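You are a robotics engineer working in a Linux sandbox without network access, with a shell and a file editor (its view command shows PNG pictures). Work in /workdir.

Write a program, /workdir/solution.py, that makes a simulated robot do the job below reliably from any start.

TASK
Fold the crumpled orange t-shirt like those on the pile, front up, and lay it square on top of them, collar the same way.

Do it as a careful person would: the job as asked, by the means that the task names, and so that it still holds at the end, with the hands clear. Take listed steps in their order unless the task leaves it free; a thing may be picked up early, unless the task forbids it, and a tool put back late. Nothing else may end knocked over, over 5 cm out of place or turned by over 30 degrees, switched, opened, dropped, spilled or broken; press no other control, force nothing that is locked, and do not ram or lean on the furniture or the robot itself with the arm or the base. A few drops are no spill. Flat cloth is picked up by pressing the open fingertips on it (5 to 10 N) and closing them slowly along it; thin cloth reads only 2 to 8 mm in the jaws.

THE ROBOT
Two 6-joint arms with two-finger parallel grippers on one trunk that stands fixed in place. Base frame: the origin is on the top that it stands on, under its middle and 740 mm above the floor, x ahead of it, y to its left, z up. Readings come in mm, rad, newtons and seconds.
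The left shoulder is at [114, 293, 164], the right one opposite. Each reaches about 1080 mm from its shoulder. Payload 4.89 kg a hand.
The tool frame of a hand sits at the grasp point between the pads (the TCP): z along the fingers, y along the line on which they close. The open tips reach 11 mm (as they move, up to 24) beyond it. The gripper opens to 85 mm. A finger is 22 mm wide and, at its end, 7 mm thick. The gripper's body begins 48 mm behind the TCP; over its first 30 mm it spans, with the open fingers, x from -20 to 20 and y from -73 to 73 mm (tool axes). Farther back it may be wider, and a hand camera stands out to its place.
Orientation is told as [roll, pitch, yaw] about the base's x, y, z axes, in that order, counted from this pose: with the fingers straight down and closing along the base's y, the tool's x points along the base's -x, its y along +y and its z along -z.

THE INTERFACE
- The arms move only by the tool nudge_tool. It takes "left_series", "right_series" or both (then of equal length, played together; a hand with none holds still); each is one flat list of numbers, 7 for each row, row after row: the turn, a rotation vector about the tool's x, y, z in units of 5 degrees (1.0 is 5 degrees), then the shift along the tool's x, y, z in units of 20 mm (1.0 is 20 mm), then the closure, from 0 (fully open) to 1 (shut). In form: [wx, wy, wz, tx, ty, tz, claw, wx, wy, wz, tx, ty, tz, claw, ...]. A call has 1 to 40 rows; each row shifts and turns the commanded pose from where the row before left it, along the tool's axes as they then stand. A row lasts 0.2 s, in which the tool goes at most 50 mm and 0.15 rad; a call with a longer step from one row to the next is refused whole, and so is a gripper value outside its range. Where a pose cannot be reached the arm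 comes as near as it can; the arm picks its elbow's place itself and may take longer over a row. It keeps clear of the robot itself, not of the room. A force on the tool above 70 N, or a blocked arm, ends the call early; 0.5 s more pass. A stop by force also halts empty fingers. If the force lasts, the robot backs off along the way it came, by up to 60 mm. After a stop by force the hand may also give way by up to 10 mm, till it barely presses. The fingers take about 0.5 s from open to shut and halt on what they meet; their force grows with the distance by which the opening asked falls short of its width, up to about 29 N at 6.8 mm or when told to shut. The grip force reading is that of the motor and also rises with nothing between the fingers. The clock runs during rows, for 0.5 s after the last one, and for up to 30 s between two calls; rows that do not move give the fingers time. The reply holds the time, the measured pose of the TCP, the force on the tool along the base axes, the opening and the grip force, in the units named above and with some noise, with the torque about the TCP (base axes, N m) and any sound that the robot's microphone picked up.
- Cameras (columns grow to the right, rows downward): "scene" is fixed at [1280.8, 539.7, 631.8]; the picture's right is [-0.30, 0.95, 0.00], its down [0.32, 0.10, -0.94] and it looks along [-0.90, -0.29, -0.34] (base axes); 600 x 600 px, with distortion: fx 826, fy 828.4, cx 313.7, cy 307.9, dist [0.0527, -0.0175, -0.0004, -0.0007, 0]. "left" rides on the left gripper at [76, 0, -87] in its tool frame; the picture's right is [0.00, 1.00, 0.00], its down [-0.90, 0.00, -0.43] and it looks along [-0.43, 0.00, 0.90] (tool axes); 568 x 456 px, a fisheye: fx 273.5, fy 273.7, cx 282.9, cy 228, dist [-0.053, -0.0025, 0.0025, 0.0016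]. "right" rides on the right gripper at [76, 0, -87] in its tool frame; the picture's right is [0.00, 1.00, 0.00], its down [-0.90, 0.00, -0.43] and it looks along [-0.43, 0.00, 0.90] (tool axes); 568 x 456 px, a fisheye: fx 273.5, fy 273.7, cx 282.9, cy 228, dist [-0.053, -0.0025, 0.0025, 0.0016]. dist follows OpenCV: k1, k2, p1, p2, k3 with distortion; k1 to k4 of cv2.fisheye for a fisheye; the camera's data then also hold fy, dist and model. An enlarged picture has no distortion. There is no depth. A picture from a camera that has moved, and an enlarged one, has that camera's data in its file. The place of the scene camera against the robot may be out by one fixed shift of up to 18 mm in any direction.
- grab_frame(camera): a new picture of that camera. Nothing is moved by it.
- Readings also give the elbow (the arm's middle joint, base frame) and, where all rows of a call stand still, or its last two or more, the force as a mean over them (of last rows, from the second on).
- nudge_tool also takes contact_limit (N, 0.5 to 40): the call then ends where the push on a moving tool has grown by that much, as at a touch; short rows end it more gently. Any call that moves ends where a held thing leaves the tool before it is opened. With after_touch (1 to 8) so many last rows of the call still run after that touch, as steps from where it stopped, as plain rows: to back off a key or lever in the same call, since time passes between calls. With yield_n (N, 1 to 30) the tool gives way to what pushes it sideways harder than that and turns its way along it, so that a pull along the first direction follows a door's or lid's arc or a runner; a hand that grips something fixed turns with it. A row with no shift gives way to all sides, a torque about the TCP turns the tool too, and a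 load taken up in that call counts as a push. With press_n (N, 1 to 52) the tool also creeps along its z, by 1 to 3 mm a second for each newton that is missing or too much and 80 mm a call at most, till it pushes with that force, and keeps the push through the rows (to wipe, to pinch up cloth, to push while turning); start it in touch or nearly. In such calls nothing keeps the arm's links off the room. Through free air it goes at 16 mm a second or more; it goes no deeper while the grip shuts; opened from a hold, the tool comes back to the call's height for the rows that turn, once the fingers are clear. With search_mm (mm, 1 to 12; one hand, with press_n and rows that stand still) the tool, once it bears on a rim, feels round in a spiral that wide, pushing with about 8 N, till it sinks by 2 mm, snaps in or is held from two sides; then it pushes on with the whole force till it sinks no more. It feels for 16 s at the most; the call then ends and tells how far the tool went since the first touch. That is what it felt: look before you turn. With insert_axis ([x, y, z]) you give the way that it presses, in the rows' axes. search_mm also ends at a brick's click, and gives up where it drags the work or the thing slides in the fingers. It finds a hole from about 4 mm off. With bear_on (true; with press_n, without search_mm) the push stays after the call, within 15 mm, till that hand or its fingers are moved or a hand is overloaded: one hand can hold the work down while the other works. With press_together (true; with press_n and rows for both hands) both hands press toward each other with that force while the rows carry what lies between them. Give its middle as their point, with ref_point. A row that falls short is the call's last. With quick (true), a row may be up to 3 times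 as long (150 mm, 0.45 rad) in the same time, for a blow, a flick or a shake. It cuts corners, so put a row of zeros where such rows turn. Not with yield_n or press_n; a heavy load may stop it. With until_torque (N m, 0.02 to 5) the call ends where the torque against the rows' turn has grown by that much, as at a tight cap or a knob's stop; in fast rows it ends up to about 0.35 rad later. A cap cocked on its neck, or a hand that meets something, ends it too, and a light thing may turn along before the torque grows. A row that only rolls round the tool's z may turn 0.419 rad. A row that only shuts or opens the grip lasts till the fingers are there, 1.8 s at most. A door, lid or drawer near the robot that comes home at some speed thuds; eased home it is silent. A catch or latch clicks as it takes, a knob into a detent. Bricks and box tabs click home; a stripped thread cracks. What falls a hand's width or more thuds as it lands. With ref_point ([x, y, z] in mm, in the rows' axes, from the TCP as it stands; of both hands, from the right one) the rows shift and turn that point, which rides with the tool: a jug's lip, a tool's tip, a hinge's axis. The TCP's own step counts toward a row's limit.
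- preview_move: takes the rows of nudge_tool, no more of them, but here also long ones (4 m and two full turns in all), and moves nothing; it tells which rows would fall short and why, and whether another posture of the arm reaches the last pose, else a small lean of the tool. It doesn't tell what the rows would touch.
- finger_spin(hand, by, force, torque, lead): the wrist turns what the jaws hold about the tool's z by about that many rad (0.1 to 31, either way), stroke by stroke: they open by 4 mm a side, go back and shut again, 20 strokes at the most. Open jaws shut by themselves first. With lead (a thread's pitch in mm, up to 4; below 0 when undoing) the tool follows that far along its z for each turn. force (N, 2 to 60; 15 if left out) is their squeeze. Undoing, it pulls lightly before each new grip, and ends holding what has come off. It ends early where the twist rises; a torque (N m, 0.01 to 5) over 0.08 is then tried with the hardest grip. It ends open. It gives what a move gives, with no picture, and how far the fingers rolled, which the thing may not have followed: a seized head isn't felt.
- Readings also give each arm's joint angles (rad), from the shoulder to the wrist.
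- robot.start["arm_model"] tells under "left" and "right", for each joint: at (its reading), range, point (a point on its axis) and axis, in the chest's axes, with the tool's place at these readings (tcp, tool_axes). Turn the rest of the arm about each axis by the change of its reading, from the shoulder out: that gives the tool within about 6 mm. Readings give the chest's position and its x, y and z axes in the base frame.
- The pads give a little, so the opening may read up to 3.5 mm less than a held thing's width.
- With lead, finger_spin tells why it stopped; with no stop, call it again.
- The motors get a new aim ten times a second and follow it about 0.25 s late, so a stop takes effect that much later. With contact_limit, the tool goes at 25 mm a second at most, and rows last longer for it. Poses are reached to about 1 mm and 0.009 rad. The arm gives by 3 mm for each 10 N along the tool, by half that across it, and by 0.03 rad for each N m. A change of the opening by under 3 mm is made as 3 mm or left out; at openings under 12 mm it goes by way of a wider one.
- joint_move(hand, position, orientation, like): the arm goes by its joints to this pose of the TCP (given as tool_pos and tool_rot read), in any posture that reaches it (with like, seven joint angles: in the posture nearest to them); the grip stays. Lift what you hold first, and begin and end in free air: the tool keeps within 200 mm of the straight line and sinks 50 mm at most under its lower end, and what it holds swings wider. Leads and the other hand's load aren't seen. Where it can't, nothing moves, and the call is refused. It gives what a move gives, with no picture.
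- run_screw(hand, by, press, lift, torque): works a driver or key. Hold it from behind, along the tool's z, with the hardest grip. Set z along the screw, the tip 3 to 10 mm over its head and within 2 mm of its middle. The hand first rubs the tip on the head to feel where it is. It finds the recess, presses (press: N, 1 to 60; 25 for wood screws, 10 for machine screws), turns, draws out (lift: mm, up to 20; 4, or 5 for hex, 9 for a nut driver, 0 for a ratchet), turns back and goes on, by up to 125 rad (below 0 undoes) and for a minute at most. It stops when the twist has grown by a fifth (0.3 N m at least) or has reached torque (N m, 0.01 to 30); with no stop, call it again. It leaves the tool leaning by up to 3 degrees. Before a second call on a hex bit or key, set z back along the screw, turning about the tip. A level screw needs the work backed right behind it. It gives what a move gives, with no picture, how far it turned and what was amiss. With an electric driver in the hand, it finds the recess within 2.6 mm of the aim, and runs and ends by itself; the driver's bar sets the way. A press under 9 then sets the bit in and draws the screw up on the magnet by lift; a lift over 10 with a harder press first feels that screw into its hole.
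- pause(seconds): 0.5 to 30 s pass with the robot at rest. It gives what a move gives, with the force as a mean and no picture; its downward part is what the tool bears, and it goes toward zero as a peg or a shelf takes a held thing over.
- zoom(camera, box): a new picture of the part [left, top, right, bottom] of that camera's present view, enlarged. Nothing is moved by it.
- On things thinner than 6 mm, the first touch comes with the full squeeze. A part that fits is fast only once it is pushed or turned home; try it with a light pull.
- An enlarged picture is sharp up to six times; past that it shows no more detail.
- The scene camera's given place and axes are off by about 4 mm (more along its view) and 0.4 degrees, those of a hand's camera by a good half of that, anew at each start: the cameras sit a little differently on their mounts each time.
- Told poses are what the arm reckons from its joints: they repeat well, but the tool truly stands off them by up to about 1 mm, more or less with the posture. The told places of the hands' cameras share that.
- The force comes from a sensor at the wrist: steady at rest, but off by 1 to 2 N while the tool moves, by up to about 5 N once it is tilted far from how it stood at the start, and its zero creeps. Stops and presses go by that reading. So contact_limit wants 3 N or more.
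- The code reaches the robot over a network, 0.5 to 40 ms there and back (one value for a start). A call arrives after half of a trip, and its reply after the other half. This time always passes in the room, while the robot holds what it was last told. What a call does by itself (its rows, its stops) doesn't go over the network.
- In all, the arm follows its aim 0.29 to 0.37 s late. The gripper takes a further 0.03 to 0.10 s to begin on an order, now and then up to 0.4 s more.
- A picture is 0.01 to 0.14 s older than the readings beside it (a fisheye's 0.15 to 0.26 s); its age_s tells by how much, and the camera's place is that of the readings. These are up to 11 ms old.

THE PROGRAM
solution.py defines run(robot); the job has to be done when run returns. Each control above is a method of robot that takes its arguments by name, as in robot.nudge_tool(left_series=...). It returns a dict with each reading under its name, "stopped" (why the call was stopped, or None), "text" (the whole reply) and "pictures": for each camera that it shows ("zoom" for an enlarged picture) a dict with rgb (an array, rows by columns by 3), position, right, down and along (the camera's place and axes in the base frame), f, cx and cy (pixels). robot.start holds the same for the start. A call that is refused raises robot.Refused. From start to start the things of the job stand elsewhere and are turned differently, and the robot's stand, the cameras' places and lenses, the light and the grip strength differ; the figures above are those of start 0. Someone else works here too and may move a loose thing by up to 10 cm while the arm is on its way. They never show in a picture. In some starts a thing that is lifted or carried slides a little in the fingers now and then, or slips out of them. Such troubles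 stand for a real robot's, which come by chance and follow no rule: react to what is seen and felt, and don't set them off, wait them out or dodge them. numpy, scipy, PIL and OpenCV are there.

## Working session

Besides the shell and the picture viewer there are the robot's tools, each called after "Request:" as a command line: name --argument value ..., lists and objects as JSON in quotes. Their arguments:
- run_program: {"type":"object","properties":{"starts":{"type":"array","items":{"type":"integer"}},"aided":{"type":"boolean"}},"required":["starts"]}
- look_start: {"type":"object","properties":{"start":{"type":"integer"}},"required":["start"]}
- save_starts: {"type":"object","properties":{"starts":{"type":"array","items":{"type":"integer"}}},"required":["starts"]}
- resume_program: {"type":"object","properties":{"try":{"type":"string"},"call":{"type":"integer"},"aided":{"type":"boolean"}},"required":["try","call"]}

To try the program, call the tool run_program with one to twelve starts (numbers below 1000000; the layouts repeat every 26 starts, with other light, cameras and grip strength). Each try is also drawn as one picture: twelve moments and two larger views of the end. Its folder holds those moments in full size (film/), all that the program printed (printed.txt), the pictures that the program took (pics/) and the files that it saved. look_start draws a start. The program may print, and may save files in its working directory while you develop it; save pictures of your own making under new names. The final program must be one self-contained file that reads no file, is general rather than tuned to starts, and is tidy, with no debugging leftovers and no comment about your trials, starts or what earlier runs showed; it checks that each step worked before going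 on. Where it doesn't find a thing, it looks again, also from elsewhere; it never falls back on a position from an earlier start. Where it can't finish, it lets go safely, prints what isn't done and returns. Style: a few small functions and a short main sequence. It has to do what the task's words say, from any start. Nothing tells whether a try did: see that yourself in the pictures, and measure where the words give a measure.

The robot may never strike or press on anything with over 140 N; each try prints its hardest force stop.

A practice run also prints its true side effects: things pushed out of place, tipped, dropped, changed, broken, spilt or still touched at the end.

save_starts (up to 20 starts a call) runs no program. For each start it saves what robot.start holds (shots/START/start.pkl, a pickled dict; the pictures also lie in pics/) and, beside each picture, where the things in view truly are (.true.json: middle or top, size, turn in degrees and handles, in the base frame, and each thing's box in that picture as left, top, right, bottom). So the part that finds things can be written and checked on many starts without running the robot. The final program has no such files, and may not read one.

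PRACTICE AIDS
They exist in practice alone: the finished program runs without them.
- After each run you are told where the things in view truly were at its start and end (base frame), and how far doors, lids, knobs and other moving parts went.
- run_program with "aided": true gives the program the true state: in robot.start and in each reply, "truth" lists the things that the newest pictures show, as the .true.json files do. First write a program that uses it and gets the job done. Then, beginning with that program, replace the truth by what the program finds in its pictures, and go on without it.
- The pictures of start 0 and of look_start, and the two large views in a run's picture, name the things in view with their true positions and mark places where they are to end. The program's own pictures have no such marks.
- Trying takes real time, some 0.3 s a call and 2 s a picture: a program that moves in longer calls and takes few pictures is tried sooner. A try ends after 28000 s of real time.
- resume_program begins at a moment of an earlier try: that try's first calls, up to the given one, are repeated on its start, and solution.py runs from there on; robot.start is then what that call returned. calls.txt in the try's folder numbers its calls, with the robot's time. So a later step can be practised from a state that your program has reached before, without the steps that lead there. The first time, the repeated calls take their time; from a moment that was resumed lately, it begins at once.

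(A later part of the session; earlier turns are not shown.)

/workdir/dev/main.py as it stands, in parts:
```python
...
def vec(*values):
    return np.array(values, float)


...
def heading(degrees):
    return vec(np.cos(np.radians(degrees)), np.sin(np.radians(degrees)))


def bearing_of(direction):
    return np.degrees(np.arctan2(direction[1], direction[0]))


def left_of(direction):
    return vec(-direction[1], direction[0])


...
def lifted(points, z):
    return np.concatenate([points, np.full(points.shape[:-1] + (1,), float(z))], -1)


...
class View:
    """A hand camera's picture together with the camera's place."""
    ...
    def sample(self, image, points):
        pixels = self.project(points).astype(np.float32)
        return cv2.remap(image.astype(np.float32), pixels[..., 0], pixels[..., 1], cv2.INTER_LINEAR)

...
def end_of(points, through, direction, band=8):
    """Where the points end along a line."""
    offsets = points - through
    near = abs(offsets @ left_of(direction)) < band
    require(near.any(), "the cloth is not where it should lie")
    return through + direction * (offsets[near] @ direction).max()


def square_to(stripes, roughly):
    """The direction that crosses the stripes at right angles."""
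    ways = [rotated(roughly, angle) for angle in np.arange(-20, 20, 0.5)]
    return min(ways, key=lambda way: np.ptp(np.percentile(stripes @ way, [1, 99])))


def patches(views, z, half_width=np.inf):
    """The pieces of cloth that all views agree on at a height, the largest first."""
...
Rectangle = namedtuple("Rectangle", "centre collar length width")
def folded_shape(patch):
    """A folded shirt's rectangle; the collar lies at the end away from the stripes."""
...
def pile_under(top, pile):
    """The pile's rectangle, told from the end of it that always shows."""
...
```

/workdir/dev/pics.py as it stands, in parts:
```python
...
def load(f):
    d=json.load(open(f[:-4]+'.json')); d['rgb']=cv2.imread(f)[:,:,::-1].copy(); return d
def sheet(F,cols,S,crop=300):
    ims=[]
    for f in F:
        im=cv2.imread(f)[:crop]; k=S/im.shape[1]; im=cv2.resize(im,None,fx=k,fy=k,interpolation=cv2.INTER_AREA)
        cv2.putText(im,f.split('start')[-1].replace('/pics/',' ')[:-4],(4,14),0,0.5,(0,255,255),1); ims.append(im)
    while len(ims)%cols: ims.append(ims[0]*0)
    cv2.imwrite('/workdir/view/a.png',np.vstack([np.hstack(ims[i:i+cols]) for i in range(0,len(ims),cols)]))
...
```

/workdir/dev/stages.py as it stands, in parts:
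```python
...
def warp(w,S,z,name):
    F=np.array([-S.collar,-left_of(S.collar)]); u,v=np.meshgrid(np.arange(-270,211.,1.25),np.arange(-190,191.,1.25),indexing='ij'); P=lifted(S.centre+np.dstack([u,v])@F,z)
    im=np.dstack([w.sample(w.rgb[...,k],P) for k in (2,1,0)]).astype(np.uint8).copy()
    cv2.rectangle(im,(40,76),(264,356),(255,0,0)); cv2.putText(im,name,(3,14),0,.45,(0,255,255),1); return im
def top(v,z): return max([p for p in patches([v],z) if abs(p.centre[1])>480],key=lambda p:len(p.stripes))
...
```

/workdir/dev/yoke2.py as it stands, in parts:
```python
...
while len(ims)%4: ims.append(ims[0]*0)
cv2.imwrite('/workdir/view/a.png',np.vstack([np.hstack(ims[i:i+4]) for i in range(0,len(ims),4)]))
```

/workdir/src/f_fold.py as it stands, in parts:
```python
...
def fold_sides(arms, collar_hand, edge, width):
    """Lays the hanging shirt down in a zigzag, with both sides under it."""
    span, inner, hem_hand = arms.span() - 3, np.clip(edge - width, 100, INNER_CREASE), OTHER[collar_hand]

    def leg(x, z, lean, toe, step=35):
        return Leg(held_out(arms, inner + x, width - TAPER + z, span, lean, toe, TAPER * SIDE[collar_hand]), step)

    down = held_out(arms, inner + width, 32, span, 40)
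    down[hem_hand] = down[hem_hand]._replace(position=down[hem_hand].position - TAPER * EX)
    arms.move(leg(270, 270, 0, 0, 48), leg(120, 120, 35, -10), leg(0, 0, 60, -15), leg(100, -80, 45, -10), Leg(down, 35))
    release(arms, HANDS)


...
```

Request:
run_program --starts '[232,233,234,235,236,237,238,239,240,241,242,243]'

```text
start 232: the program ran to its end; ended at 214 s after 104 calls; force stops 0; side effects: none; picture: runs/031_start232/film.png
truly, at the start (base frame, mm): orange t-shirt middle [285.0, 78.0, 41.0], its own corners (two of the hem, then the upper outer ends) [[319.0, 62.0, 2.0], [402.0, 108.0, 2.0], [279.0, 137.0, 1.0], [356.0, -54.0, 1.0]], the middle of its top edge [277.0, 85.0, 3.0], 14% lying open
truly, at the end (base frame, mm): orange t-shirt middle [286.0, 693.0, 52.0], its own corners (two of the hem, then the upper outer ends) [[166.0, 609.0, 47.0], [168.0, 745.0, 48.0], [198.0, 620.0, 63.0], [226.0, 756.0, 56.0]], the middle of its top edge [103.0, 674.0, 41.0], 28% lying open; folded orange t-shirt middle [270.0, 674.0, 29.0], turned 93.0 degrees
truly, parts that move: lunch box lid turns from 0 (shut) to 105 (open) degrees: -0 at the start, -0 to -0 on the way, -0 at the end
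The shirt lies folded on the pile.

start 233: the program ran to its end; ended at 195 s after 95 calls; force stops 0; side effects: none; picture: runs/031_start233/film.png
truly, at the start (base frame, mm): orange t-shirt middle [242.0, 87.0, 41.0], its own corners (two of the hem, then the upper outer ends) [[273.0, 66.0, 2.0], [361.0, 101.0, 2.0], [244.0, 146.0, 1.0], [294.0, -53.0, 1.0]], the middle of its top edge [235.0, 95.0, 3.0], 14% lying open; folded orange t-shirt middle [212.0, 724.0, 29.0], turned 91.0 degrees
truly, at the end (base frame, mm): orange t-shirt middle [218.0, 718.0, 51.0], its own corners (two of the hem, then the upper outer ends) [[118.0, 643.0, 54.0], [84.0, 738.0, 50.0], [149.0, 649.0, 60.0], [143.0, 773.0, 53.0]], the middle of its top edge [41.0, 702.0, 42.0], 28% lying open; folded orange t-shirt middle [212.0, 719.0, 29.0], turned 94.0 degrees
truly, parts that move: lunch box lid turns from 0 (shut) to 105 (open) degrees: -0 at the start, -0 to -0 on the way, -0 at the end
The shirt lies folded on the pile.

start 234: the program ran to its end; ended at 348 s after 180 calls; force stops 0; side effects: none; picture: runs/031_start234/film.png
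truly, at the start (base frame, mm): orange t-shirt middle [235.0, 122.0, 41.0], its own corners (two of the hem, then the upper outer ends) [[269.0, 109.0, 2.0], [349.0, 159.0, 2.0], [225.0, 181.0, 1.0], [313.0, -5.0, 1.0]], the middle of its top edge [226.0, 129.0, 3.0], 14% lying open
truly, at the end (base frame, mm): orange t-shirt middle [230.0, 719.0, 50.0], its own corners (two of the hem, then the upper outer ends) [[109.0, 661.0, 45.0], [102.0, 742.0, 51.0], [168.0, 647.0, 48.0], [169.0, 794.0, 54.0]], the middle of its top edge [48.0, 704.0, 41.0], 27% lying open; folded orange t-shirt middle [213.0, 718.0, 29.0], turned 94.0 degrees
truly, parts that move: lunch box lid turns from 0 (shut) to 105 (open) degrees: -0 at the start, -0 to -0 on the way, -0 at the end
Setback: a move was stopped: stopped in row 19 (right hand): the held thing left the tool; the commanded pose is now the measured one
Setback: the fingers did not catch the hanging corner
The shirt lies folded on the pile.

start 235: the program ran to its end; ended at 193 s after 94 calls; force stops 0; side effects: none; picture: runs/031_start235/film.png
truly, at the start (base frame, mm): orange t-shirt middle [245.0, 21.0, 41.0], its own corners (two of the hem, then the upper outer ends) [[281.0, 12.0, 2.0], [353.0, 74.0, 2.0], [227.0, 77.0, 1.0], [342.0, -94.0, 1.0]], the middle of its top edge [236.0, 26.0, 3.0], 14% lying open
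truly, at the end (base frame, mm): orange t-shirt middle [274.0, 711.0, 51.0], its own corners (two of the hem, then the upper outer ends) [[158.0, 634.0, 48.0], [162.0, 760.0, 51.0], [203.0, 642.0, 52.0], [215.0, 763.0, 57.0]], the middle of its top edge [94.0, 705.0, 41.0], 28% lying open; folded orange t-shirt middle [268.0, 719.0, 29.0], turned 94.0 degrees
truly, parts that move: lunch box lid turns from 0 (shut) to 105 (open) degrees: -0 at the start, -0 to -0 on the way, -0 at the end
The shirt lies folded on the pile.

start 236: the program ran to its end; ended at 195 s after 94 calls; force stops 0; side effects: none; picture: runs/031_start236/film.png
truly, at the start (base frame, mm): orange t-shirt middle [240.0, 94.0, 41.0], its own corners (two of the hem, then the upper outer ends) [[271.0, 73.0, 2.0], [359.0, 106.0, 2.0], [243.0, 153.0, 1.0], [290.0, -47.0, 1.0]], the middle of its top edge [233.0, 102.0, 3.0], 14% lying open
truly, at the end (base frame, mm): orange t-shirt middle [289.0, 670.0, 52.0], its own corners (two of the hem, then the upper outer ends) [[187.0, 574.0, 46.0], [171.0, 706.0, 47.0], [221.0, 581.0, 56.0], [223.0, 731.0, 63.0]], the middle of its top edge [97.0, 667.0, 41.0], 28% lying open; folded orange t-shirt middle [269.0, 672.0, 29.0], turned 94.0 degrees
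truly, parts that move: lunch box lid turns from 0 (shut) to 105 (open) degrees: -0 at the start, -0 to -0 on the way, -0 at the end
The shirt lies folded on the pile.

start 237: the program ran to its end; ended at 199 s after 94 calls; force stops 0; side effects: none; picture: runs/031_start237/film.png
truly, at the start (base frame, mm): orange t-shirt middle [200.0, 87.0, 41.0], its own corners (two of the hem, then the upper outer ends) [[233.0, 69.0, 2.0], [317.0, 111.0, 2.0], [197.0, 146.0, 1.0], [264.0, -48.0, 1.0]], the middle of its top edge [192.0, 94.0, 3.0], 14% lying open
truly, at the end (base frame, mm): orange t-shirt middle [291.0, 672.0, 52.0], its own corners (two of the hem, then the upper outer ends) [[200.0, 600.0, 60.0], [186.0, 687.0, 47.0], [232.0, 603.0, 63.0], [221.0, 737.0, 56.0]], the middle of its top edge [98.0, 651.0, 42.0], 28% lying open; folded orange t-shirt middle [269.0, 675.0, 29.0], turned 93.0 degrees
truly, parts that move: lunch box lid turns from 0 (shut) to 105 (open) degrees: -0 at the start, -0 to -0 on the way, -0 at the end
The shirt lies folded on the pile.

start 238: the program ran to its end; ended at 422 s after 228 calls; force stops 0; side effects: none; picture: runs/031_start238/film.png
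truly, at the start (base frame, mm): orange t-shirt middle [155.0, 52.0, 41.0], its own corners (two of the hem, then the upper outer ends) [[189.0, 37.0, 2.0], [271.0, 83.0, 2.0], [148.0, 111.0, 1.0], [227.0, -79.0, 1.0]], the middle of its top edge [147.0, 59.0, 3.0], 14% lying open
truly, at the end (base frame, mm): orange t-shirt middle [200.0, -14.0, 49.0], its own corners (two of the hem, then the upper outer ends) [[342.0, 62.0, -18.0], [119.0, -53.0, 2.0], [229.0, 70.0, 66.0], [127.0, 16.0, 29.0]], the middle of its top edge [239.0, 9.0, 58.0], 12% lying open
Setback: the sides do not fold straight
Setback: the shoulders do not lie open
Setback: the shoulders do not lie open
Setback: the shoulders do not lie open
Setback: the shoulders do not lie open
Not done: the shirt does not lie neatly folded on the pile

start 239: the program ran to its end; ended at 191 s after 94 calls; force stops 0; side effects: none; picture: runs/031_start239/film.png
truly, at the start (base frame, mm): orange t-shirt middle [260.0, 139.0, 41.0], its own corners (two of the hem, then the upper outer ends) [[286.0, 112.0, 2.0], [379.0, 126.0, 2.0], [275.0, 196.0, 1.0], [279.0, -10.0, 1.0]], the middle of its top edge [255.0, 148.0, 3.0], 14% lying open
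truly, at the end (base frame, mm): orange t-shirt middle [269.0, 732.0, 51.0], its own corners (two of the hem, then the upper outer ends) [[160.0, 662.0, 46.0], [156.0, 764.0, 53.0], [194.0, 662.0, 62.0], [207.0, 808.0, 60.0]], the middle of its top edge [84.0, 732.0, 41.0], 28% lying open; folded orange t-shirt middle [257.0, 720.0, 29.0], turned 93.0 degrees
truly, parts that move: lunch box lid turns from 0 (shut) to 105 (open) degrees: -0 at the start, -0 to -0 on the way, -0 at the end
The shirt lies folded on the pile.

start 240: the program ran to its end; ended at 194 s after 95 calls; force stops 0; side effects: none; picture: runs/031_start240/film.png
truly, at the start (base frame, mm): orange t-shirt middle [183.0, 59.0, 41.0], its own corners (two of the hem, then the upper outer ends) [[220.0, 59.0, 2.0], [276.0, 134.0, 2.0], [153.0, 111.0, 1.0], [301.0, -32.0, 1.0]], the middle of its top edge [173.0, 62.0, 3.0], 14% lying open
truly, at the end (base frame, mm): orange t-shirt middle [217.0, 726.0, 52.0], its own corners (two of the hem, then the upper outer ends) [[102.0, 665.0, 47.0], [82.0, 742.0, 48.0], [148.0, 659.0, 60.0], [144.0, 790.0, 53.0]], the middle of its top edge [31.0, 713.0, 41.0], 27% lying open; folded orange t-shirt middle [210.0, 719.0, 29.0], turned 94.0 degrees
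truly, parts that move: lunch box lid turns from 0 (shut) to 105 (open) degrees: -0 at the start, -0 to -0 on the way, -0 at the end
The shirt lies folded on the pile.

start 241: the program ran to its end; ended at 190 s after 94 calls; force stops 0; side effects: none; picture: runs/031_start241/film.png
truly, at the start (base frame, mm): orange t-shirt middle [218.0, 92.0, 41.0], its own corners (two of the hem, then the upper outer ends) [[248.0, 70.0, 2.0], [338.0, 98.0, 2.0], [224.0, 151.0, 1.0], [260.0, -51.0, 1.0]], the middle of its top edge [211.0, 101.0, 3.0], 14% lying open
truly, at the end (base frame, mm): orange t-shirt middle [283.0, 672.0, 50.0], its own corners (two of the hem, then the upper outer ends) [[157.0, 603.0, 49.0], [162.0, 697.0, 48.0], [214.0, 593.0, 50.0], [215.0, 714.0, 54.0]], the middle of its top edge [100.0, 656.0, 41.0], 28% lying open; folded orange t-shirt middle [271.0, 674.0, 29.0], turned 93.0 degrees
truly, parts that move: lunch box lid turns from 0 (shut) to 105 (open) degrees: -0 at the start, -0 to -0 on the way, -0 at the end
The shirt lies folded on the pile.

start 242: the program ran to its end; ended at 195 s after 95 calls; force stops 0; side effects: none; picture: runs/031_start242/film.png
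truly, at the start (base frame, mm): orange t-shirt middle [185.0, 113.0, 41.0], its own corners (two of the hem, then the upper outer ends) [[220.0, 103.0, 2.0], [295.0, 160.0, 2.0], [170.0, 171.0, 1.0], [274.0, -7.0, 1.0]], the middle of its top edge [176.0, 119.0, 3.0], 14% lying open
truly, at the end (base frame, mm): orange t-shirt middle [219.0, 708.0, 50.0], its own corners (two of the hem, then the upper outer ends) [[91.0, 638.0, 47.0], [100.0, 742.0, 48.0], [123.0, 639.0, 49.0], [154.0, 771.0, 54.0]], the middle of its top edge [31.0, 688.0, 40.0], 29% lying open; folded orange t-shirt middle [213.0, 720.0, 29.0], turned 94.0 degrees
truly, parts that move: lunch box lid turns from 0 (shut) to 105 (open) degrees: -0 at the start, -0 to -0 on the way, -0 at the end
The shirt lies folded on the pile.

start 243: the program ran to its end; ended at 193 s after 94 calls; force stops 0; side effects: none; picture: runs/031_start243/film.png
truly, at the start (base frame, mm): orange t-shirt middle [267.0, 93.0, 41.0], its own corners (two of the hem, then the upper outer ends) [[299.0, 74.0, 2.0], [386.0, 113.0, 2.0], [267.0, 153.0, 1.0], [326.0, -44.0, 1.0]], the middle of its top edge [260.0, 101.0, 3.0], 14% lying open
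truly, at the end (base frame, mm): orange t-shirt middle [281.0, 667.0, 51.0], its own corners (two of the hem, then the upper outer ends) [[173.0, 589.0, 49.0], [166.0, 698.0, 48.0], [211.0, 588.0, 54.0], [208.0, 715.0, 62.0]], the middle of its top edge [94.0, 649.0, 41.0], 29% lying open; folded orange t-shirt middle [268.0, 672.0, 29.0], turned 94.0 degrees
truly, parts that move: lunch box lid turns from 0 (shut) to 105 (open) degrees: -0 at the start, -0 to -0 on the way, -0 at the end
The shirt lies folded on the pile.
```

```bash
cd /workdir && cat dev/judge2.py && python dev/judge2.py 031 232:270,674,93 233:212,719,94 234:213,718,94 235:268,719,94 236:269,672,94 237:269,675,93 239:257,720,93 240:210,719,94 241:271,674,93 242:213,720,94 243:268,672,94; ls view; ls runs/031_start232 runs/031_start232/film; ls runs/031_start232/pics | tail -24
```

```text
"""judge2.py run start:x,y,yaw ... : the last view of the pile in the true pile's frame"""
import sys; sys.path.insert(0,'/workdir/dev')
from judge import *; from pics import load
ims=[]
for a in sys.argv[2:]:
    k,p=a.split(':'); F=sorted(glob.glob(f'/workdir/runs/{sys.argv[1]}_start{k}/pics/*_[lr]*.png'))
    ims.append(judge(k,[View(load(F[-1]))],[float(x) for x in p.split(',')]))
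sheet(ims)
232 363x292 top +9 end +4 sides -3 +15 median sides [-7.  9.] fill 0.91 top_z None
233 378x289 top +38 end -10 sides +10 -1 median sides [-1. -6.] fill 0.87 top_z None
234 356x283 top +6 end +0 sides +3 +0 median sides [-6. -6.] fill 0.90 top_z None
235 373x291 top +30 end -7 sides +17 -6 median sides [ 11. -12.] fill 0.89 top_z None
236 373x294 top +17 end +6 sides +15 -1 median sides [-5. -8.] fill 0.87 top_z None
237 378x291 top +23 end +5 sides +8 +3 median sides [-3. -6.] fill 0.88 top_z None
239 365x288 top +14 end +1 sides -3 +11 median sides [-6.  2.] fill 0.91 top_z None
240 361x279 top +20 end -9 sides -3 +2 median sides [-8. -2.] fill 0.93 top_z None
241 366x292 top +21 end -5 sides +14 -2 median sides [ 1. -4.] fill 0.90 top_z None
242 396x287 top +55 end -9 sides +17 -10 median sides [  8. -12.] fill 0.86 top_z None
243 367x291 top +21 end -4 sides +10 +1 median sides [ 0. -1.] fill 0.91 top_z None
a.png
b.png
c.png
m_left0.png
m_left1.png
m_right0.png
m_right1.png
m_scene0.png
m_scene1.png
s.png
runs/031_start232:
calls.txt
film
film.png
pics
printed.txt
solution.py

runs/031_start232/film:
00_0s.png
01_15s.png
02_33s.png
03_48s.png
04_61s.png
05_83s.png
06_97s.png
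07_125s.png
08_145s.png
09_164s.png
10_195s.png
11_214s.png
077_left.json
077_left.png
081_left.json
081_left.png
083_left.json
083_left.png
084_right.json
084_right.png
099_left.json
099_left.png
101_left.json
101_left.png
107_left.json
107_left.png
113_left.json
113_left.png
117_left.json
117_left.png
118_right.json
118_right.png
124_left.json
124_left.png
129_left.json
129_left.png
```

```bash
cd /workdir && ls -lt view | head -4; cat dev/judge.py | head -60
```

```text
total 23624
-rw-r--r-- 1 agent agent 2217458 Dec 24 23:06 b.png
-rw-r--r-- 1 agent agent 2400665 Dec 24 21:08 a.png
-rw-r--r-- 1 agent agent 3253820 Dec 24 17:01 c.png
"""judge.py runglob : the last top views of a try, carved against each other, in the true pile's frame"""
import sys,glob,pickle,os; sys.path.insert(0,'/workdir/dev')
from main import *
np.set_printoptions(suppress=True,precision=0,linewidth=200)
def judge(name,views,pile,top=None):
    c=heading(pile[2]+90); o=vec(*pile[:2])-8*c; F=np.array([-c,-left_of(c)])
    u,v=np.meshgrid(np.arange(-230,231.),np.arange(-200,201.),indexing='ij'); P=lifted(o+np.dstack([u,v])@F,52)
    M=[ndi.binary_fill_holes(morph(w.sample(w.orange,P)>.5,cv2.MORPH_CLOSE,40)) for w in views]; m=blobs(np.all(M,0),99)[0]
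    w=views[0]; im=np.dstack([w.sample(w.rgb[...,k],P) for k in (2,1,0)]).astype(np.uint8).copy()
    cv2.rectangle(im,(60,55),(340,405),(255,0,0)); cv2.rectangle(im,(35,30),(365,430),(0,160,0))
    U,V=u[m],v[m]; rows=[(v[i][m[i]].min(),v[i][m[i]].max()) for i in range(110,380,10) if m[i].any()]; med=np.median(rows,0)
    t=f'{name} {np.ptp(U):.0f}x{np.ptp(V):.0f} top {-175-U.min():+.0f} end {U.max()-175:+.0f} sides {-140-V.min():+.0f} {V.max()-140:+.0f}'
    print(t,'median sides',med*[-1,1]-140,'fill %.2f'%(m.sum()/np.ptp(U)/np.ptp(V)),'top_z',top); cv2.putText(im,t,(3,14),0,.42,(0,255,255),1); return im
def sheet(ims,cols=4):
    cols=min(cols,len(ims))
    while len(ims)%cols: ims.append(ims[0]*0)
    cv2.imwrite('/workdir/view/b.png',np.vstack([np.hstack(ims[i:i+cols]) for i in range(0,len(ims),cols)]))
if __name__=='__main__':
    ims=[]
    for r in sum([sorted(glob.glob(f'/workdir/runs/{x}')) for x in sys.argv[1].split(',')],[]):
        D=[pickle.load(open(f,'rb')) for f in sorted(glob.glob(r+'/p*_inspect.pkl'))]
        piles=[t for d in D for t in d.get('things') or [] if 'folded' in t['name'] and t['centre'][2]>20]
        if not piles or 'lies_square' not in open(r+'/log.txt').read(): continue
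        ims.append(judge(r.split('start')[-1],[View(d) for d in D[::-1][:2]],[*piles[-1]['centre'][:2],piles[-1]['yaw']],D[-1]['truth']['top_z']))
    sheet(ims)
```

View /workdir/view/b.png

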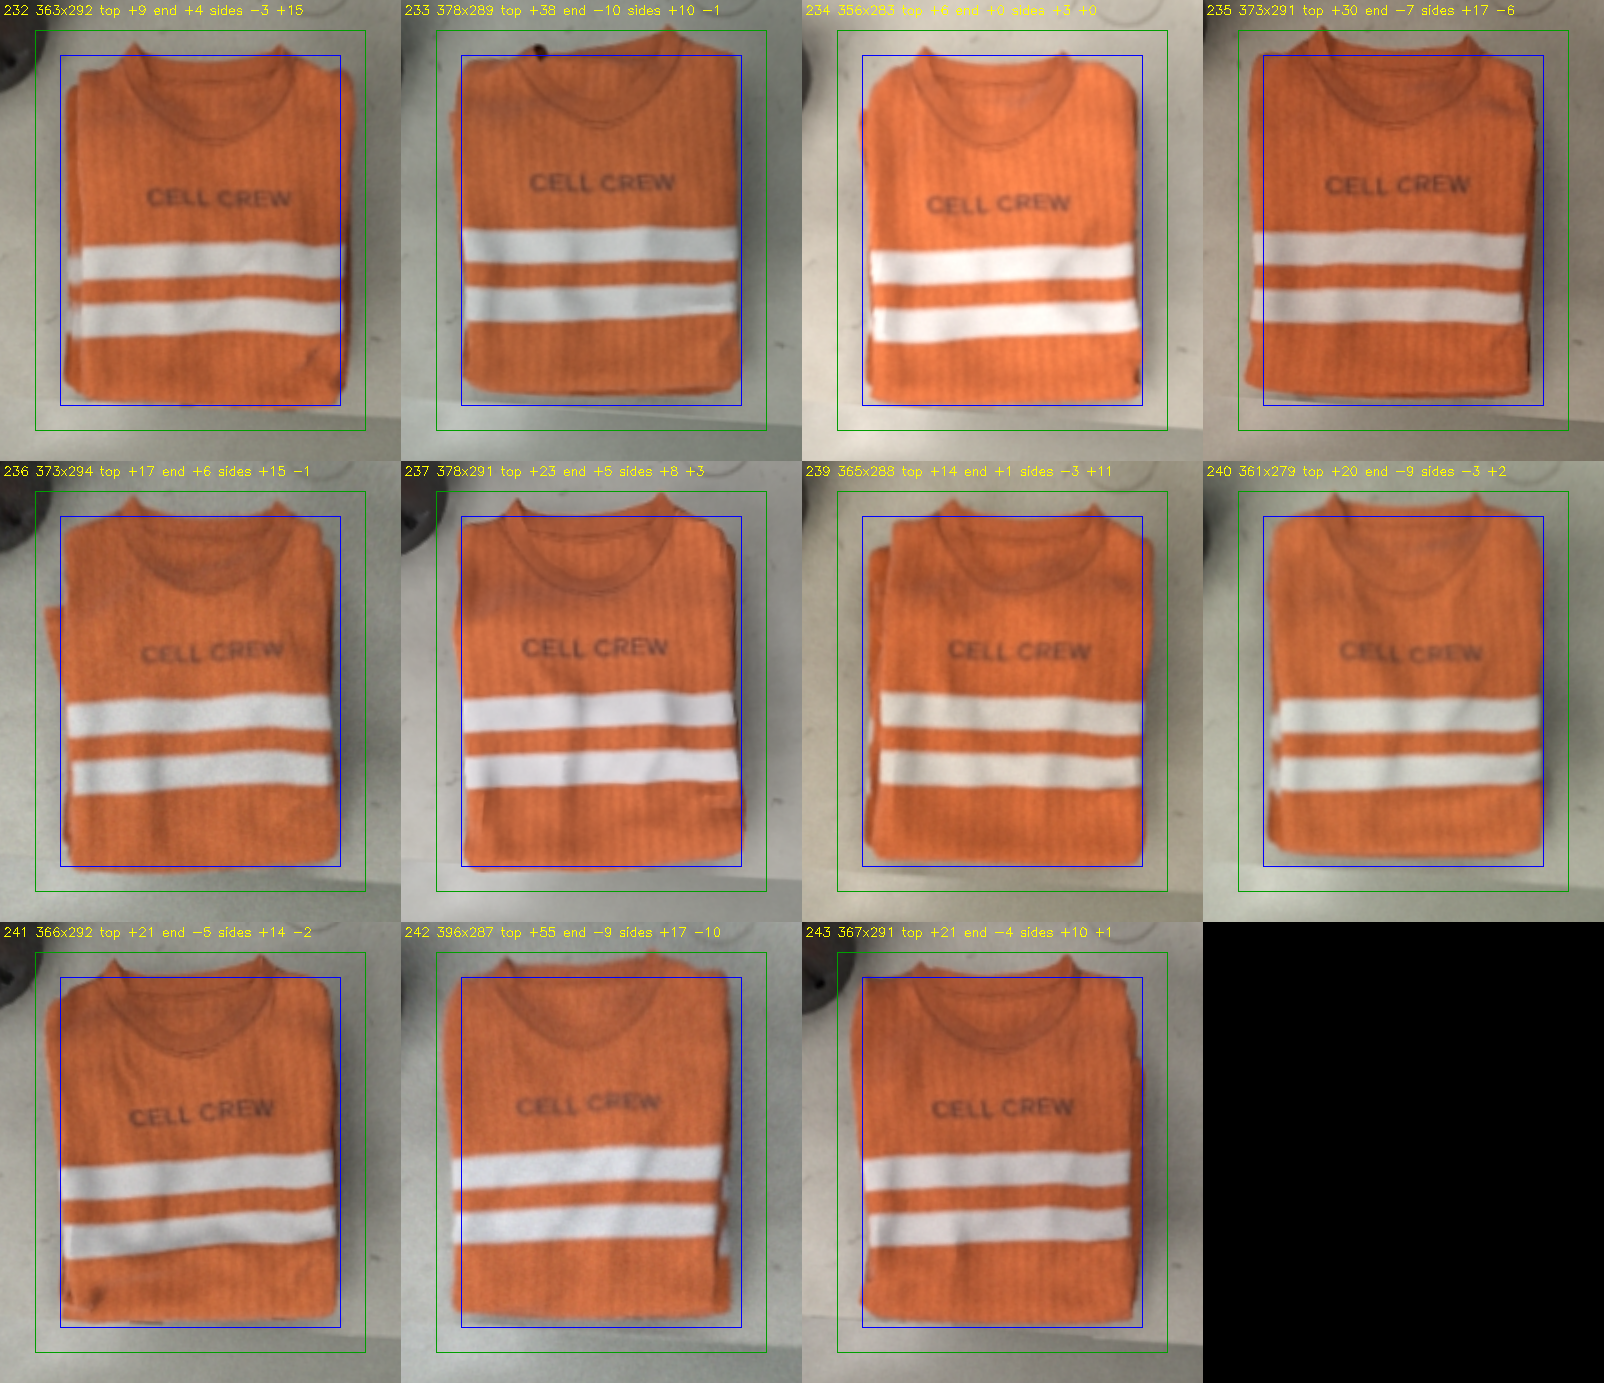

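```bash
cd /workdir && for k in 232 233 234 235 236 237 238 239 240 241 242 243; do echo $k $(stat -c '%y' runs/031_start$k/pics/* | sort | sed -n '1p;$p' | cut -c12-19) $(stat -c '%y' runs/031_start$k/film.png | cut -c12-19); done
cat > /tmp/close.py <<'E'
import sys,glob; sys.path.insert(0,'/workdir/dev')
from main import *; from pics import load
ims=[]
for k,pile in (('236',(269,672,94)),('233',(212,719,94)),('242',(213,720,94))):
    F=sorted(glob.glob(f'/workdir/runs/031_start{k}/pics/*_[lr]*.png')); w=View(load(F[-1]))
    c=heading(pile[2]+90); o=vec(*pile[:2]); A=np.array([-c,-left_of(c)])
    u,v=np.meshgrid(np.arange(-240,220,.6),np.arange(-180,180,.6),indexing='ij'); P=lifted(o+np.dstack([u,v])@A,45)
    im=np.dstack([w.sample(w.rgb[...,j],P) for j in (2,1,0)]).astype(np.uint8).copy()
    px=lambda a,b:(int((b+180)/.6),int((a+240)/.6))
    for m,col in ((0,(255,0,0)),(15,(0,200,200)),(25,(0,160,0))): cv2.rectangle(im,px(-186-m,-143-m),px(186+m,143+m),col)
    cv2.putText(im,k,(5,20),0,.6,(0,255,255),1); ims.append(im)
    m=w.sample(w.orange,P)>.5
    if k=='236': print([(int(u[i,0]),round(v[i][m[i]].min())) for i in range(130,700,14) if m[i].any()])
cv2.imwrite('/workdir/view/a.png',np.hstack(ims))
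E
python /tmp/close.py
```

```text
232 00:00:00 00:00:00 00:00:00
233 00:00:00 00:00:00 00:00:00
234 00:00:00 00:00:00 00:00:00
235 00:00:00 00:00:00 00:00:00
236 00:00:00 00:00:00 00:00:00
237 00:00:00 00:00:00 00:00:00
238 00:00:00 00:00:00 00:00:00
239 00:00:00 00:00:00 00:00:00
240 00:00:00 00:00:00 00:00:00
241 00:00:00 00:00:00 00:00:00
242 00:00:00 00:00:00 00:00:00
243 00:00:00 00:00:00 00:00:00
[(-162, -121), (-153, -134), (-145, -138), (-136, -138), (-128, -138), (-120, -136), (-111, -136), (-103, -136), (-94, -136), (-86, -136), (-78, -152), (-69, -157), (-61, -155), (-52, -155), (-44, -154), (-36, -152), (-27, -149), (-19, -146), (-10, -143), (-2, -141), (5, -137), (14, -136), (47, 1), (56, -134), (64, -136), (73, -134), (81, 135), (89, 136), (98, 136), (106, -29), (115, -136), (123, -137), (131, -137), (140, -139), (148, -139), (157, -137), (165, -133), (173, -132)]
```

View /workdir/view/a.png

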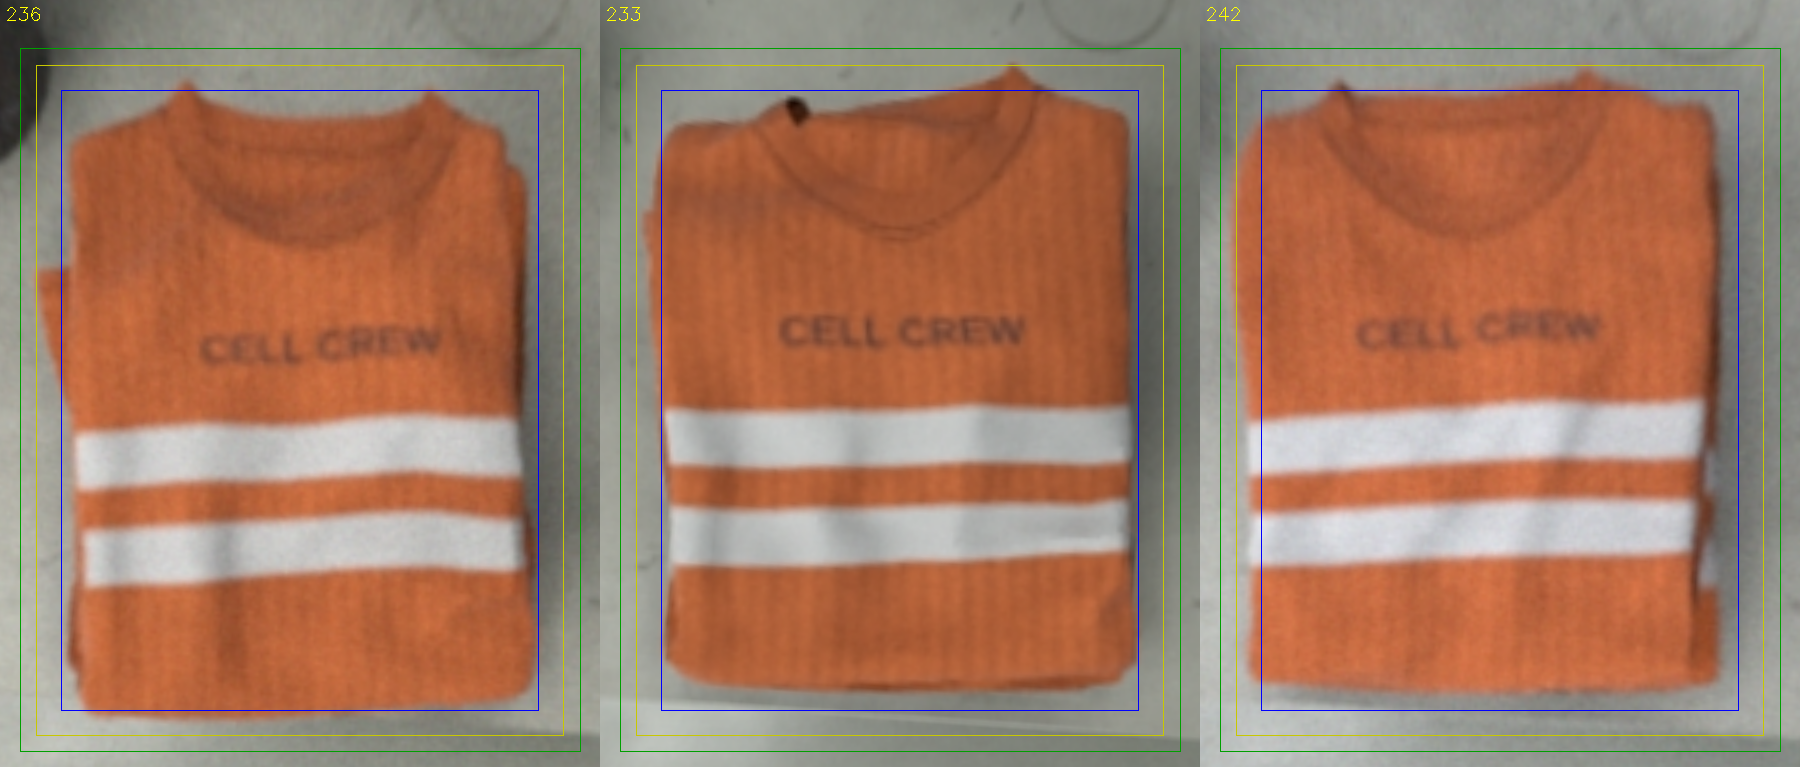

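```bash
cd /workdir && cat dev/stages.py dev/pics.py; ls runs/031_start236/pics/*.png | xargs -n1 basename | tr '\n' ' '
```

```text
"""stages.py run starts : packet, laid, pulled and final views of a tidy run, in the measured frames"""
import sys; sys.path.insert(0,'/workdir/dev')
from judge import *; from pics import load
np.set_printoptions(suppress=True,precision=1,linewidth=200)
def warp(w,S,z,name):
    F=np.array([-S.collar,-left_of(S.collar)]); u,v=np.meshgrid(np.arange(-270,211.,1.25),np.arange(-190,191.,1.25),indexing='ij'); P=lifted(S.centre+np.dstack([u,v])@F,z)
    im=np.dstack([w.sample(w.rgb[...,k],P) for k in (2,1,0)]).astype(np.uint8).copy()
    cv2.rectangle(im,(40,76),(264,356),(255,0,0)); cv2.putText(im,name,(3,14),0,.45,(0,255,255),1); return im
def top(v,z): return max([p for p in patches([v],z) if abs(p.centre[1])>480],key=lambda p:len(p.stripes))
def chain(run,k):
    F=sorted(glob.glob(f'/workdir/runs/{run}_start{k}/pics/*_[lr]*.png')); N=[int(os.path.basename(f)[:3]) for f in F]
    i=max(i for i in range(len(F)-1) if 'left' in F[i] and 'right' in F[i+1] and N[i+1]==N[i]+1)
    return [View(load(f)) for f in F[i-1:]]
if __name__=='__main__':
  cols=[]
  for k in sys.argv[2:]:
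    V=chain(sys.argv[1],k); t=top(V[0],39); A=folded_shape(top(V[0],33))._replace(length=352); A=pile_under(t,A)
    pk=folded_shape(patches(V[1:3],10,560)[0]); t=top(V[3],39)
    B=pile_under(t,A._replace(centre=t.centre-25*A.collar)); t=top(V[-1],39); C=pile_under(t,B._replace(centre=t.centre))
    d=lambda S:f'{S.centre.round()} {bearing_of(S.collar)%360:.1f}'
    print(k,'near',d(A),'packet',d(pk),f'{pk.length:.0f}x{pk.width:.0f}','back',d(B),'end',d(C),len(V))
    cols.append(np.vstack([warp(V[2],pk,15,k+' packet'),warp(V[4],B,52,'laid'),warp(V[5],B,52,'pulled'),warp(V[-1],C,52,'end')]))
  cv2.imwrite('/workdir/view/b.png',np.hstack(cols))
"""pics.py runglob first-last[:hand] cols size : sheet of a tidy run's pictures"""
import sys,glob,json,cv2,numpy as np,os
def load(f):
    d=json.load(open(f[:-4]+'.json')); d['rgb']=cv2.imread(f)[:,:,::-1].copy(); return d
def sheet(F,cols,S,crop=300):
    ims=[]
    for f in F:
        im=cv2.imread(f)[:crop]; k=S/im.shape[1]; im=cv2.resize(im,None,fx=k,fy=k,interpolation=cv2.INTER_AREA)
        cv2.putText(im,f.split('start')[-1].replace('/pics/',' ')[:-4],(4,14),0,0.5,(0,255,255),1); ims.append(im)
    while len(ims)%cols: ims.append(ims[0]*0)
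    cv2.imwrite('/workdir/view/a.png',np.vstack([np.hstack(ims[i:i+cols]) for i in range(0,len(ims),cols)]))
if __name__=='__main__':
    F=[]
    for spec in sys.argv[3:]:
        run,rng,*hand=spec.split(':'); a,b=map(int,rng.split('-'))
        for f in sorted(glob.glob(f'/workdir/runs/{run}/pics/*_[lr]*.png')):
            n=int(os.path.basename(f)[:3]); d=json.load(open(f[:-4]+'.json')); down=d['along'][2]<-.7
            twin=os.path.exists(f.replace(f'{n:03d}_right',f'{n-1:03d}_left')) and 'right' in f
            if a<=n<=b and not twin and (hand or down): F.append(f)
    sheet(F,int(sys.argv[1]),int(sys.argv[2]))
000_left.png 000_right.png 000_scene.png 003_left.png 004_right.png 006_left.png 007_right.png 010_left.png 011_right.png 013_left.png 014_right.png 024_left.png 027_left.png 029_left.png 040_right.png 053_left.png 054_right.png 066_left.png 067_right.png 069_left.png 070_right.png 078_left.png 082_left.png 084_left.png 085_right.png 100_left.png 102_left.png 107_left.png 108_right.png 113_left.png 118_left.png 
```

```bash
cd /workdir && cat > /tmp/st.py <<'E'
import sys; sys.path.insert(0,'/workdir/dev')
from stages import *
cols=[]
for k in sys.argv[1:]:
    F=sorted(glob.glob(f'/workdir/runs/031_start{k}/pics/*_[lr]*.png'))[-13:]; N=[int(os.path.basename(f)[:3]) for f in F]
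    I=[i for i in range(len(F)-1) if 'left' in F[i] and 'right' in F[i+1] and N[i+1]==N[i]+1][-3:]; V=[View(load(f)) for f in F]
    s,p,g=I
    strip=[q for q in patches(V[s:s+2],15,560) if abs(q.centre[1])<460][0]; S=folded_shape(strip); pk=folded_shape([q for q in patches(V[p:p+2],10,560) if abs(q.centre[1])<460][0])
    ac=left_of(S.collar)
    E=[[round((end_of(strip.points,S.centre+f*S.length*S.collar,w*ac)-S.centre)@ac) for w in (1,-1)] for f in (.38,.15,-.05,-.25,-.45)]
    print(k,'collar',round(bearing_of(S.collar)),'len',round(S.length),'edges',E,'stripe slant %.3f'%(square_to(strip.stripes,S.collar)@ac),f'packet {pk.length:.0f}x{pk.width:.0f}')
    t=top(V[g-1],39); B=pile_under(t,Rectangle(t.centre+vec(25,0),heading(183),352,279))
    a=warp(V[s+1],S._replace(centre=S.centre+130*S.collar),15,k+' strip'); b=warp(V[s+1],S._replace(centre=S.centre-350*S.collar),15,'')
    cols.append(np.vstack([a[30:],b[:230],warp(V[p+1],pk,15,'packet')[40:],warp(V[g-1],B,52,'laid')]))
cv2.imwrite('/workdir/view/b.png',np.hstack(cols))
E
python /tmp/st.py 236 233 237 241 243 232
```

```text
236 collar 90 len 664 edges [[107, -125], [124, -122], [125, -123], [119, -123], [112, -126]] stripe slant -0.035 packet 380x275
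233 collar 91 len 673 edges [[116, -128], [123, -128], [127, -127], [125, -125], [117, -127]] stripe slant -0.017 packet 372x284
237 collar 91 len 662 edges [[122, -126], [127, -123], [129, -123], [124, -122], [125, -129]] stripe slant -0.000 packet 382x281
241 collar 92 len 683 edges [[123, -126], [126, -123], [124, -122], [125, -128], [125, -126]] stripe slant 0.044 packet 370x280
243 collar 92 len 667 edges [[119, -130], [127, -126], [129, -123], [128, -128], [124, -129]] stripe slant 0.035 packet 371x282Traceback (most recent call last):
  File "/tmp/st.py", line 7, in <module>
    s,p,g=I
    ^^^^^
ValueError: not enough values to unpack (expected 3, got 2)
```

View /workdir/view/b.png

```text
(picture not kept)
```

```bash
cd /workdir && python /tmp/st.py 234 235 239 240 242; python /tmp/st.py 236 233 237 241 243 >/dev/null; cut -c1-110 runs/031_start232/calls.txt | tail -34
```

```text
234 collar 92 len 680 edges [[120, -124], [122, -126], [128, -122], [124, -125], [117, -127]] stripe slant 0.052 packet 368x272
235 collar 91 len 674 edges [[127, -129], [127, -127], [130, -126], [127, -127], [129, -127]] stripe slant -0.009 packet 374x286
239 collar 91 len 665 edges [[118, -126], [126, -124], [126, -118], [124, -122], [122, -124]] stripe slant -0.017 packet 375x282
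240 collar 91 len 680 edges [[115, -123], [125, -121], [126, -119], [122, -122], [108, -126]] stripe slant 0.035 packet 371x277
242 collar 91 len 673 edges [[124, -127], [126, -124], [126, -124], [126, -124], [125, -127]] stripe slant 0.026 packet 372x282
71 139.3 s nudge_tool
72 145.0 s nudge_tool
73 148.7 s nudge_tool
74 151.4 s nudge_tool
75 153.9 s nudge_tool
76 161.2 s nudge_tool
77 164.3 s nudge_tool
78 164.3 s grab_frame
79 165.9 s nudge_tool
80 165.9 s grab_frame
81 169.6 s nudge_tool
82 171.5 s nudge_tool
83 173.7 s nudge_tool
84 175.8 s nudge_tool
85 175.8 s grab_frame
86 179.3 s nudge_tool
87 181.9 s nudge_tool
88 184.1 s nudge_tool
89 186.2 s nudge_tool
90 186.2 s grab_frame
91 189.2 s nudge_tool
92 191.1 s nudge_tool
93 193.4 s nudge_tool
94 193.4 s grab_frame
95 193.5 s grab_frame
96 195.2 s nudge_tool
97 197.8 s nudge_tool
98 200.1 s nudge_tool
99 202.2 s nudge_tool
100 202.2 s grab_frame
101 211.2 s nudge_tool
102 212.3 s nudge_tool
103 214.2 s nudge_tool
104 214.2 s grab_frame
```

View /workdir/view/b.png

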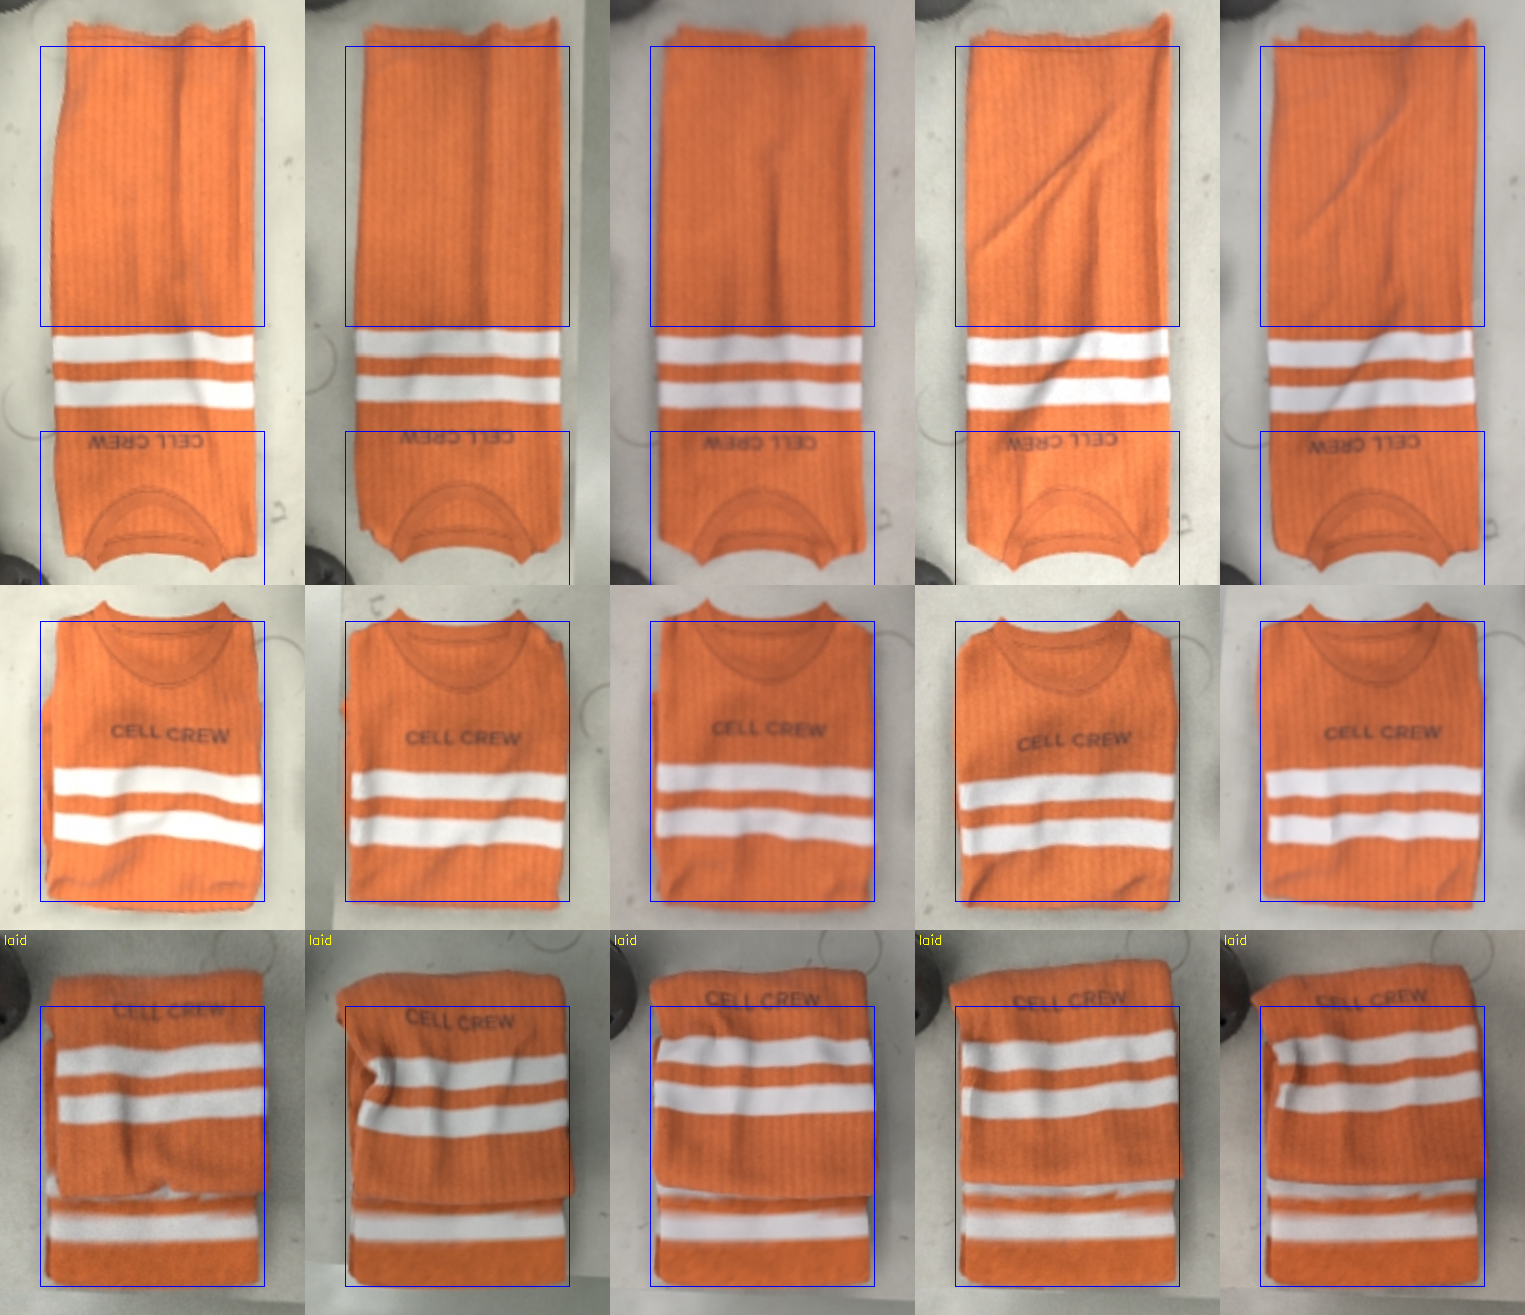

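```bash
cd /workdir && cat > /tmp/peep.py <<'E'
import sys; sys.path.insert(0,'/workdir/dev')
from stages import *
import json
from multiprocessing import Pool
def one(r):
  try:
    if 'lies folded' not in open(r+'/printed.txt').read(): return
    F=sorted(glob.glob(r+'/pics/*_[lr]*.png')); N=[int(os.path.basename(f)[:3]) for f in F]
    I=[i for i in range(len(F)-1) if 'left' in F[i] and 'right' in F[i+1] and N[i+1]==N[i]+1 and abs(json.load(open(F[i][:-4]+'.json'))['position'][1])<300][-2:]
    s,p=[[View(load(f)) for f in F[i:i+2]] for i in I]
    strip=[q for q in patches(s,15,560) if abs(q.centre[1])<460][0]; S=folded_shape(strip); P=[q for q in patches(p,10,560) if abs(q.centre[1])<460][0]; pk=folded_shape(P)
    along=S.collar*np.sign(S.collar[1]); par=np.sign(pk.collar[1]); up,out=par*along,-left_of(along)
    sl=square_to(strip.stripes,up)@out
    im=warp(p[1 if par<0 else 0],pk,15,'')[55:375,20:285].copy()
    if par>0: im=im[:,::-1].copy()
    cv2.putText(im,f"{r.split('/')[-1].replace('_start',' ')} {'L' if par>0 else 'R'} {sl:+.3f}",(3,14),0,.5,(0,0,0),1)
    return par,sl,im
  except Exception as e: print(r,e)
R=sorted(glob.glob('/workdir/runs/03[01]_start*'))
with Pool(2) as p: D=sorted([d for d in p.map(one,R) if d],key=lambda d:d[:2])
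sheet([d[2] for d in D],7)
E
time python /tmp/peep.py; grep -n "0.37" old/src030/f_fold.py
```

```text
114:    out = unit(out + up * (0.023 - 0.37 * square_to(strip.stripes, up) @ out))
real	0m7.375s
user	0m12.650s
sys	0m0.970s
```

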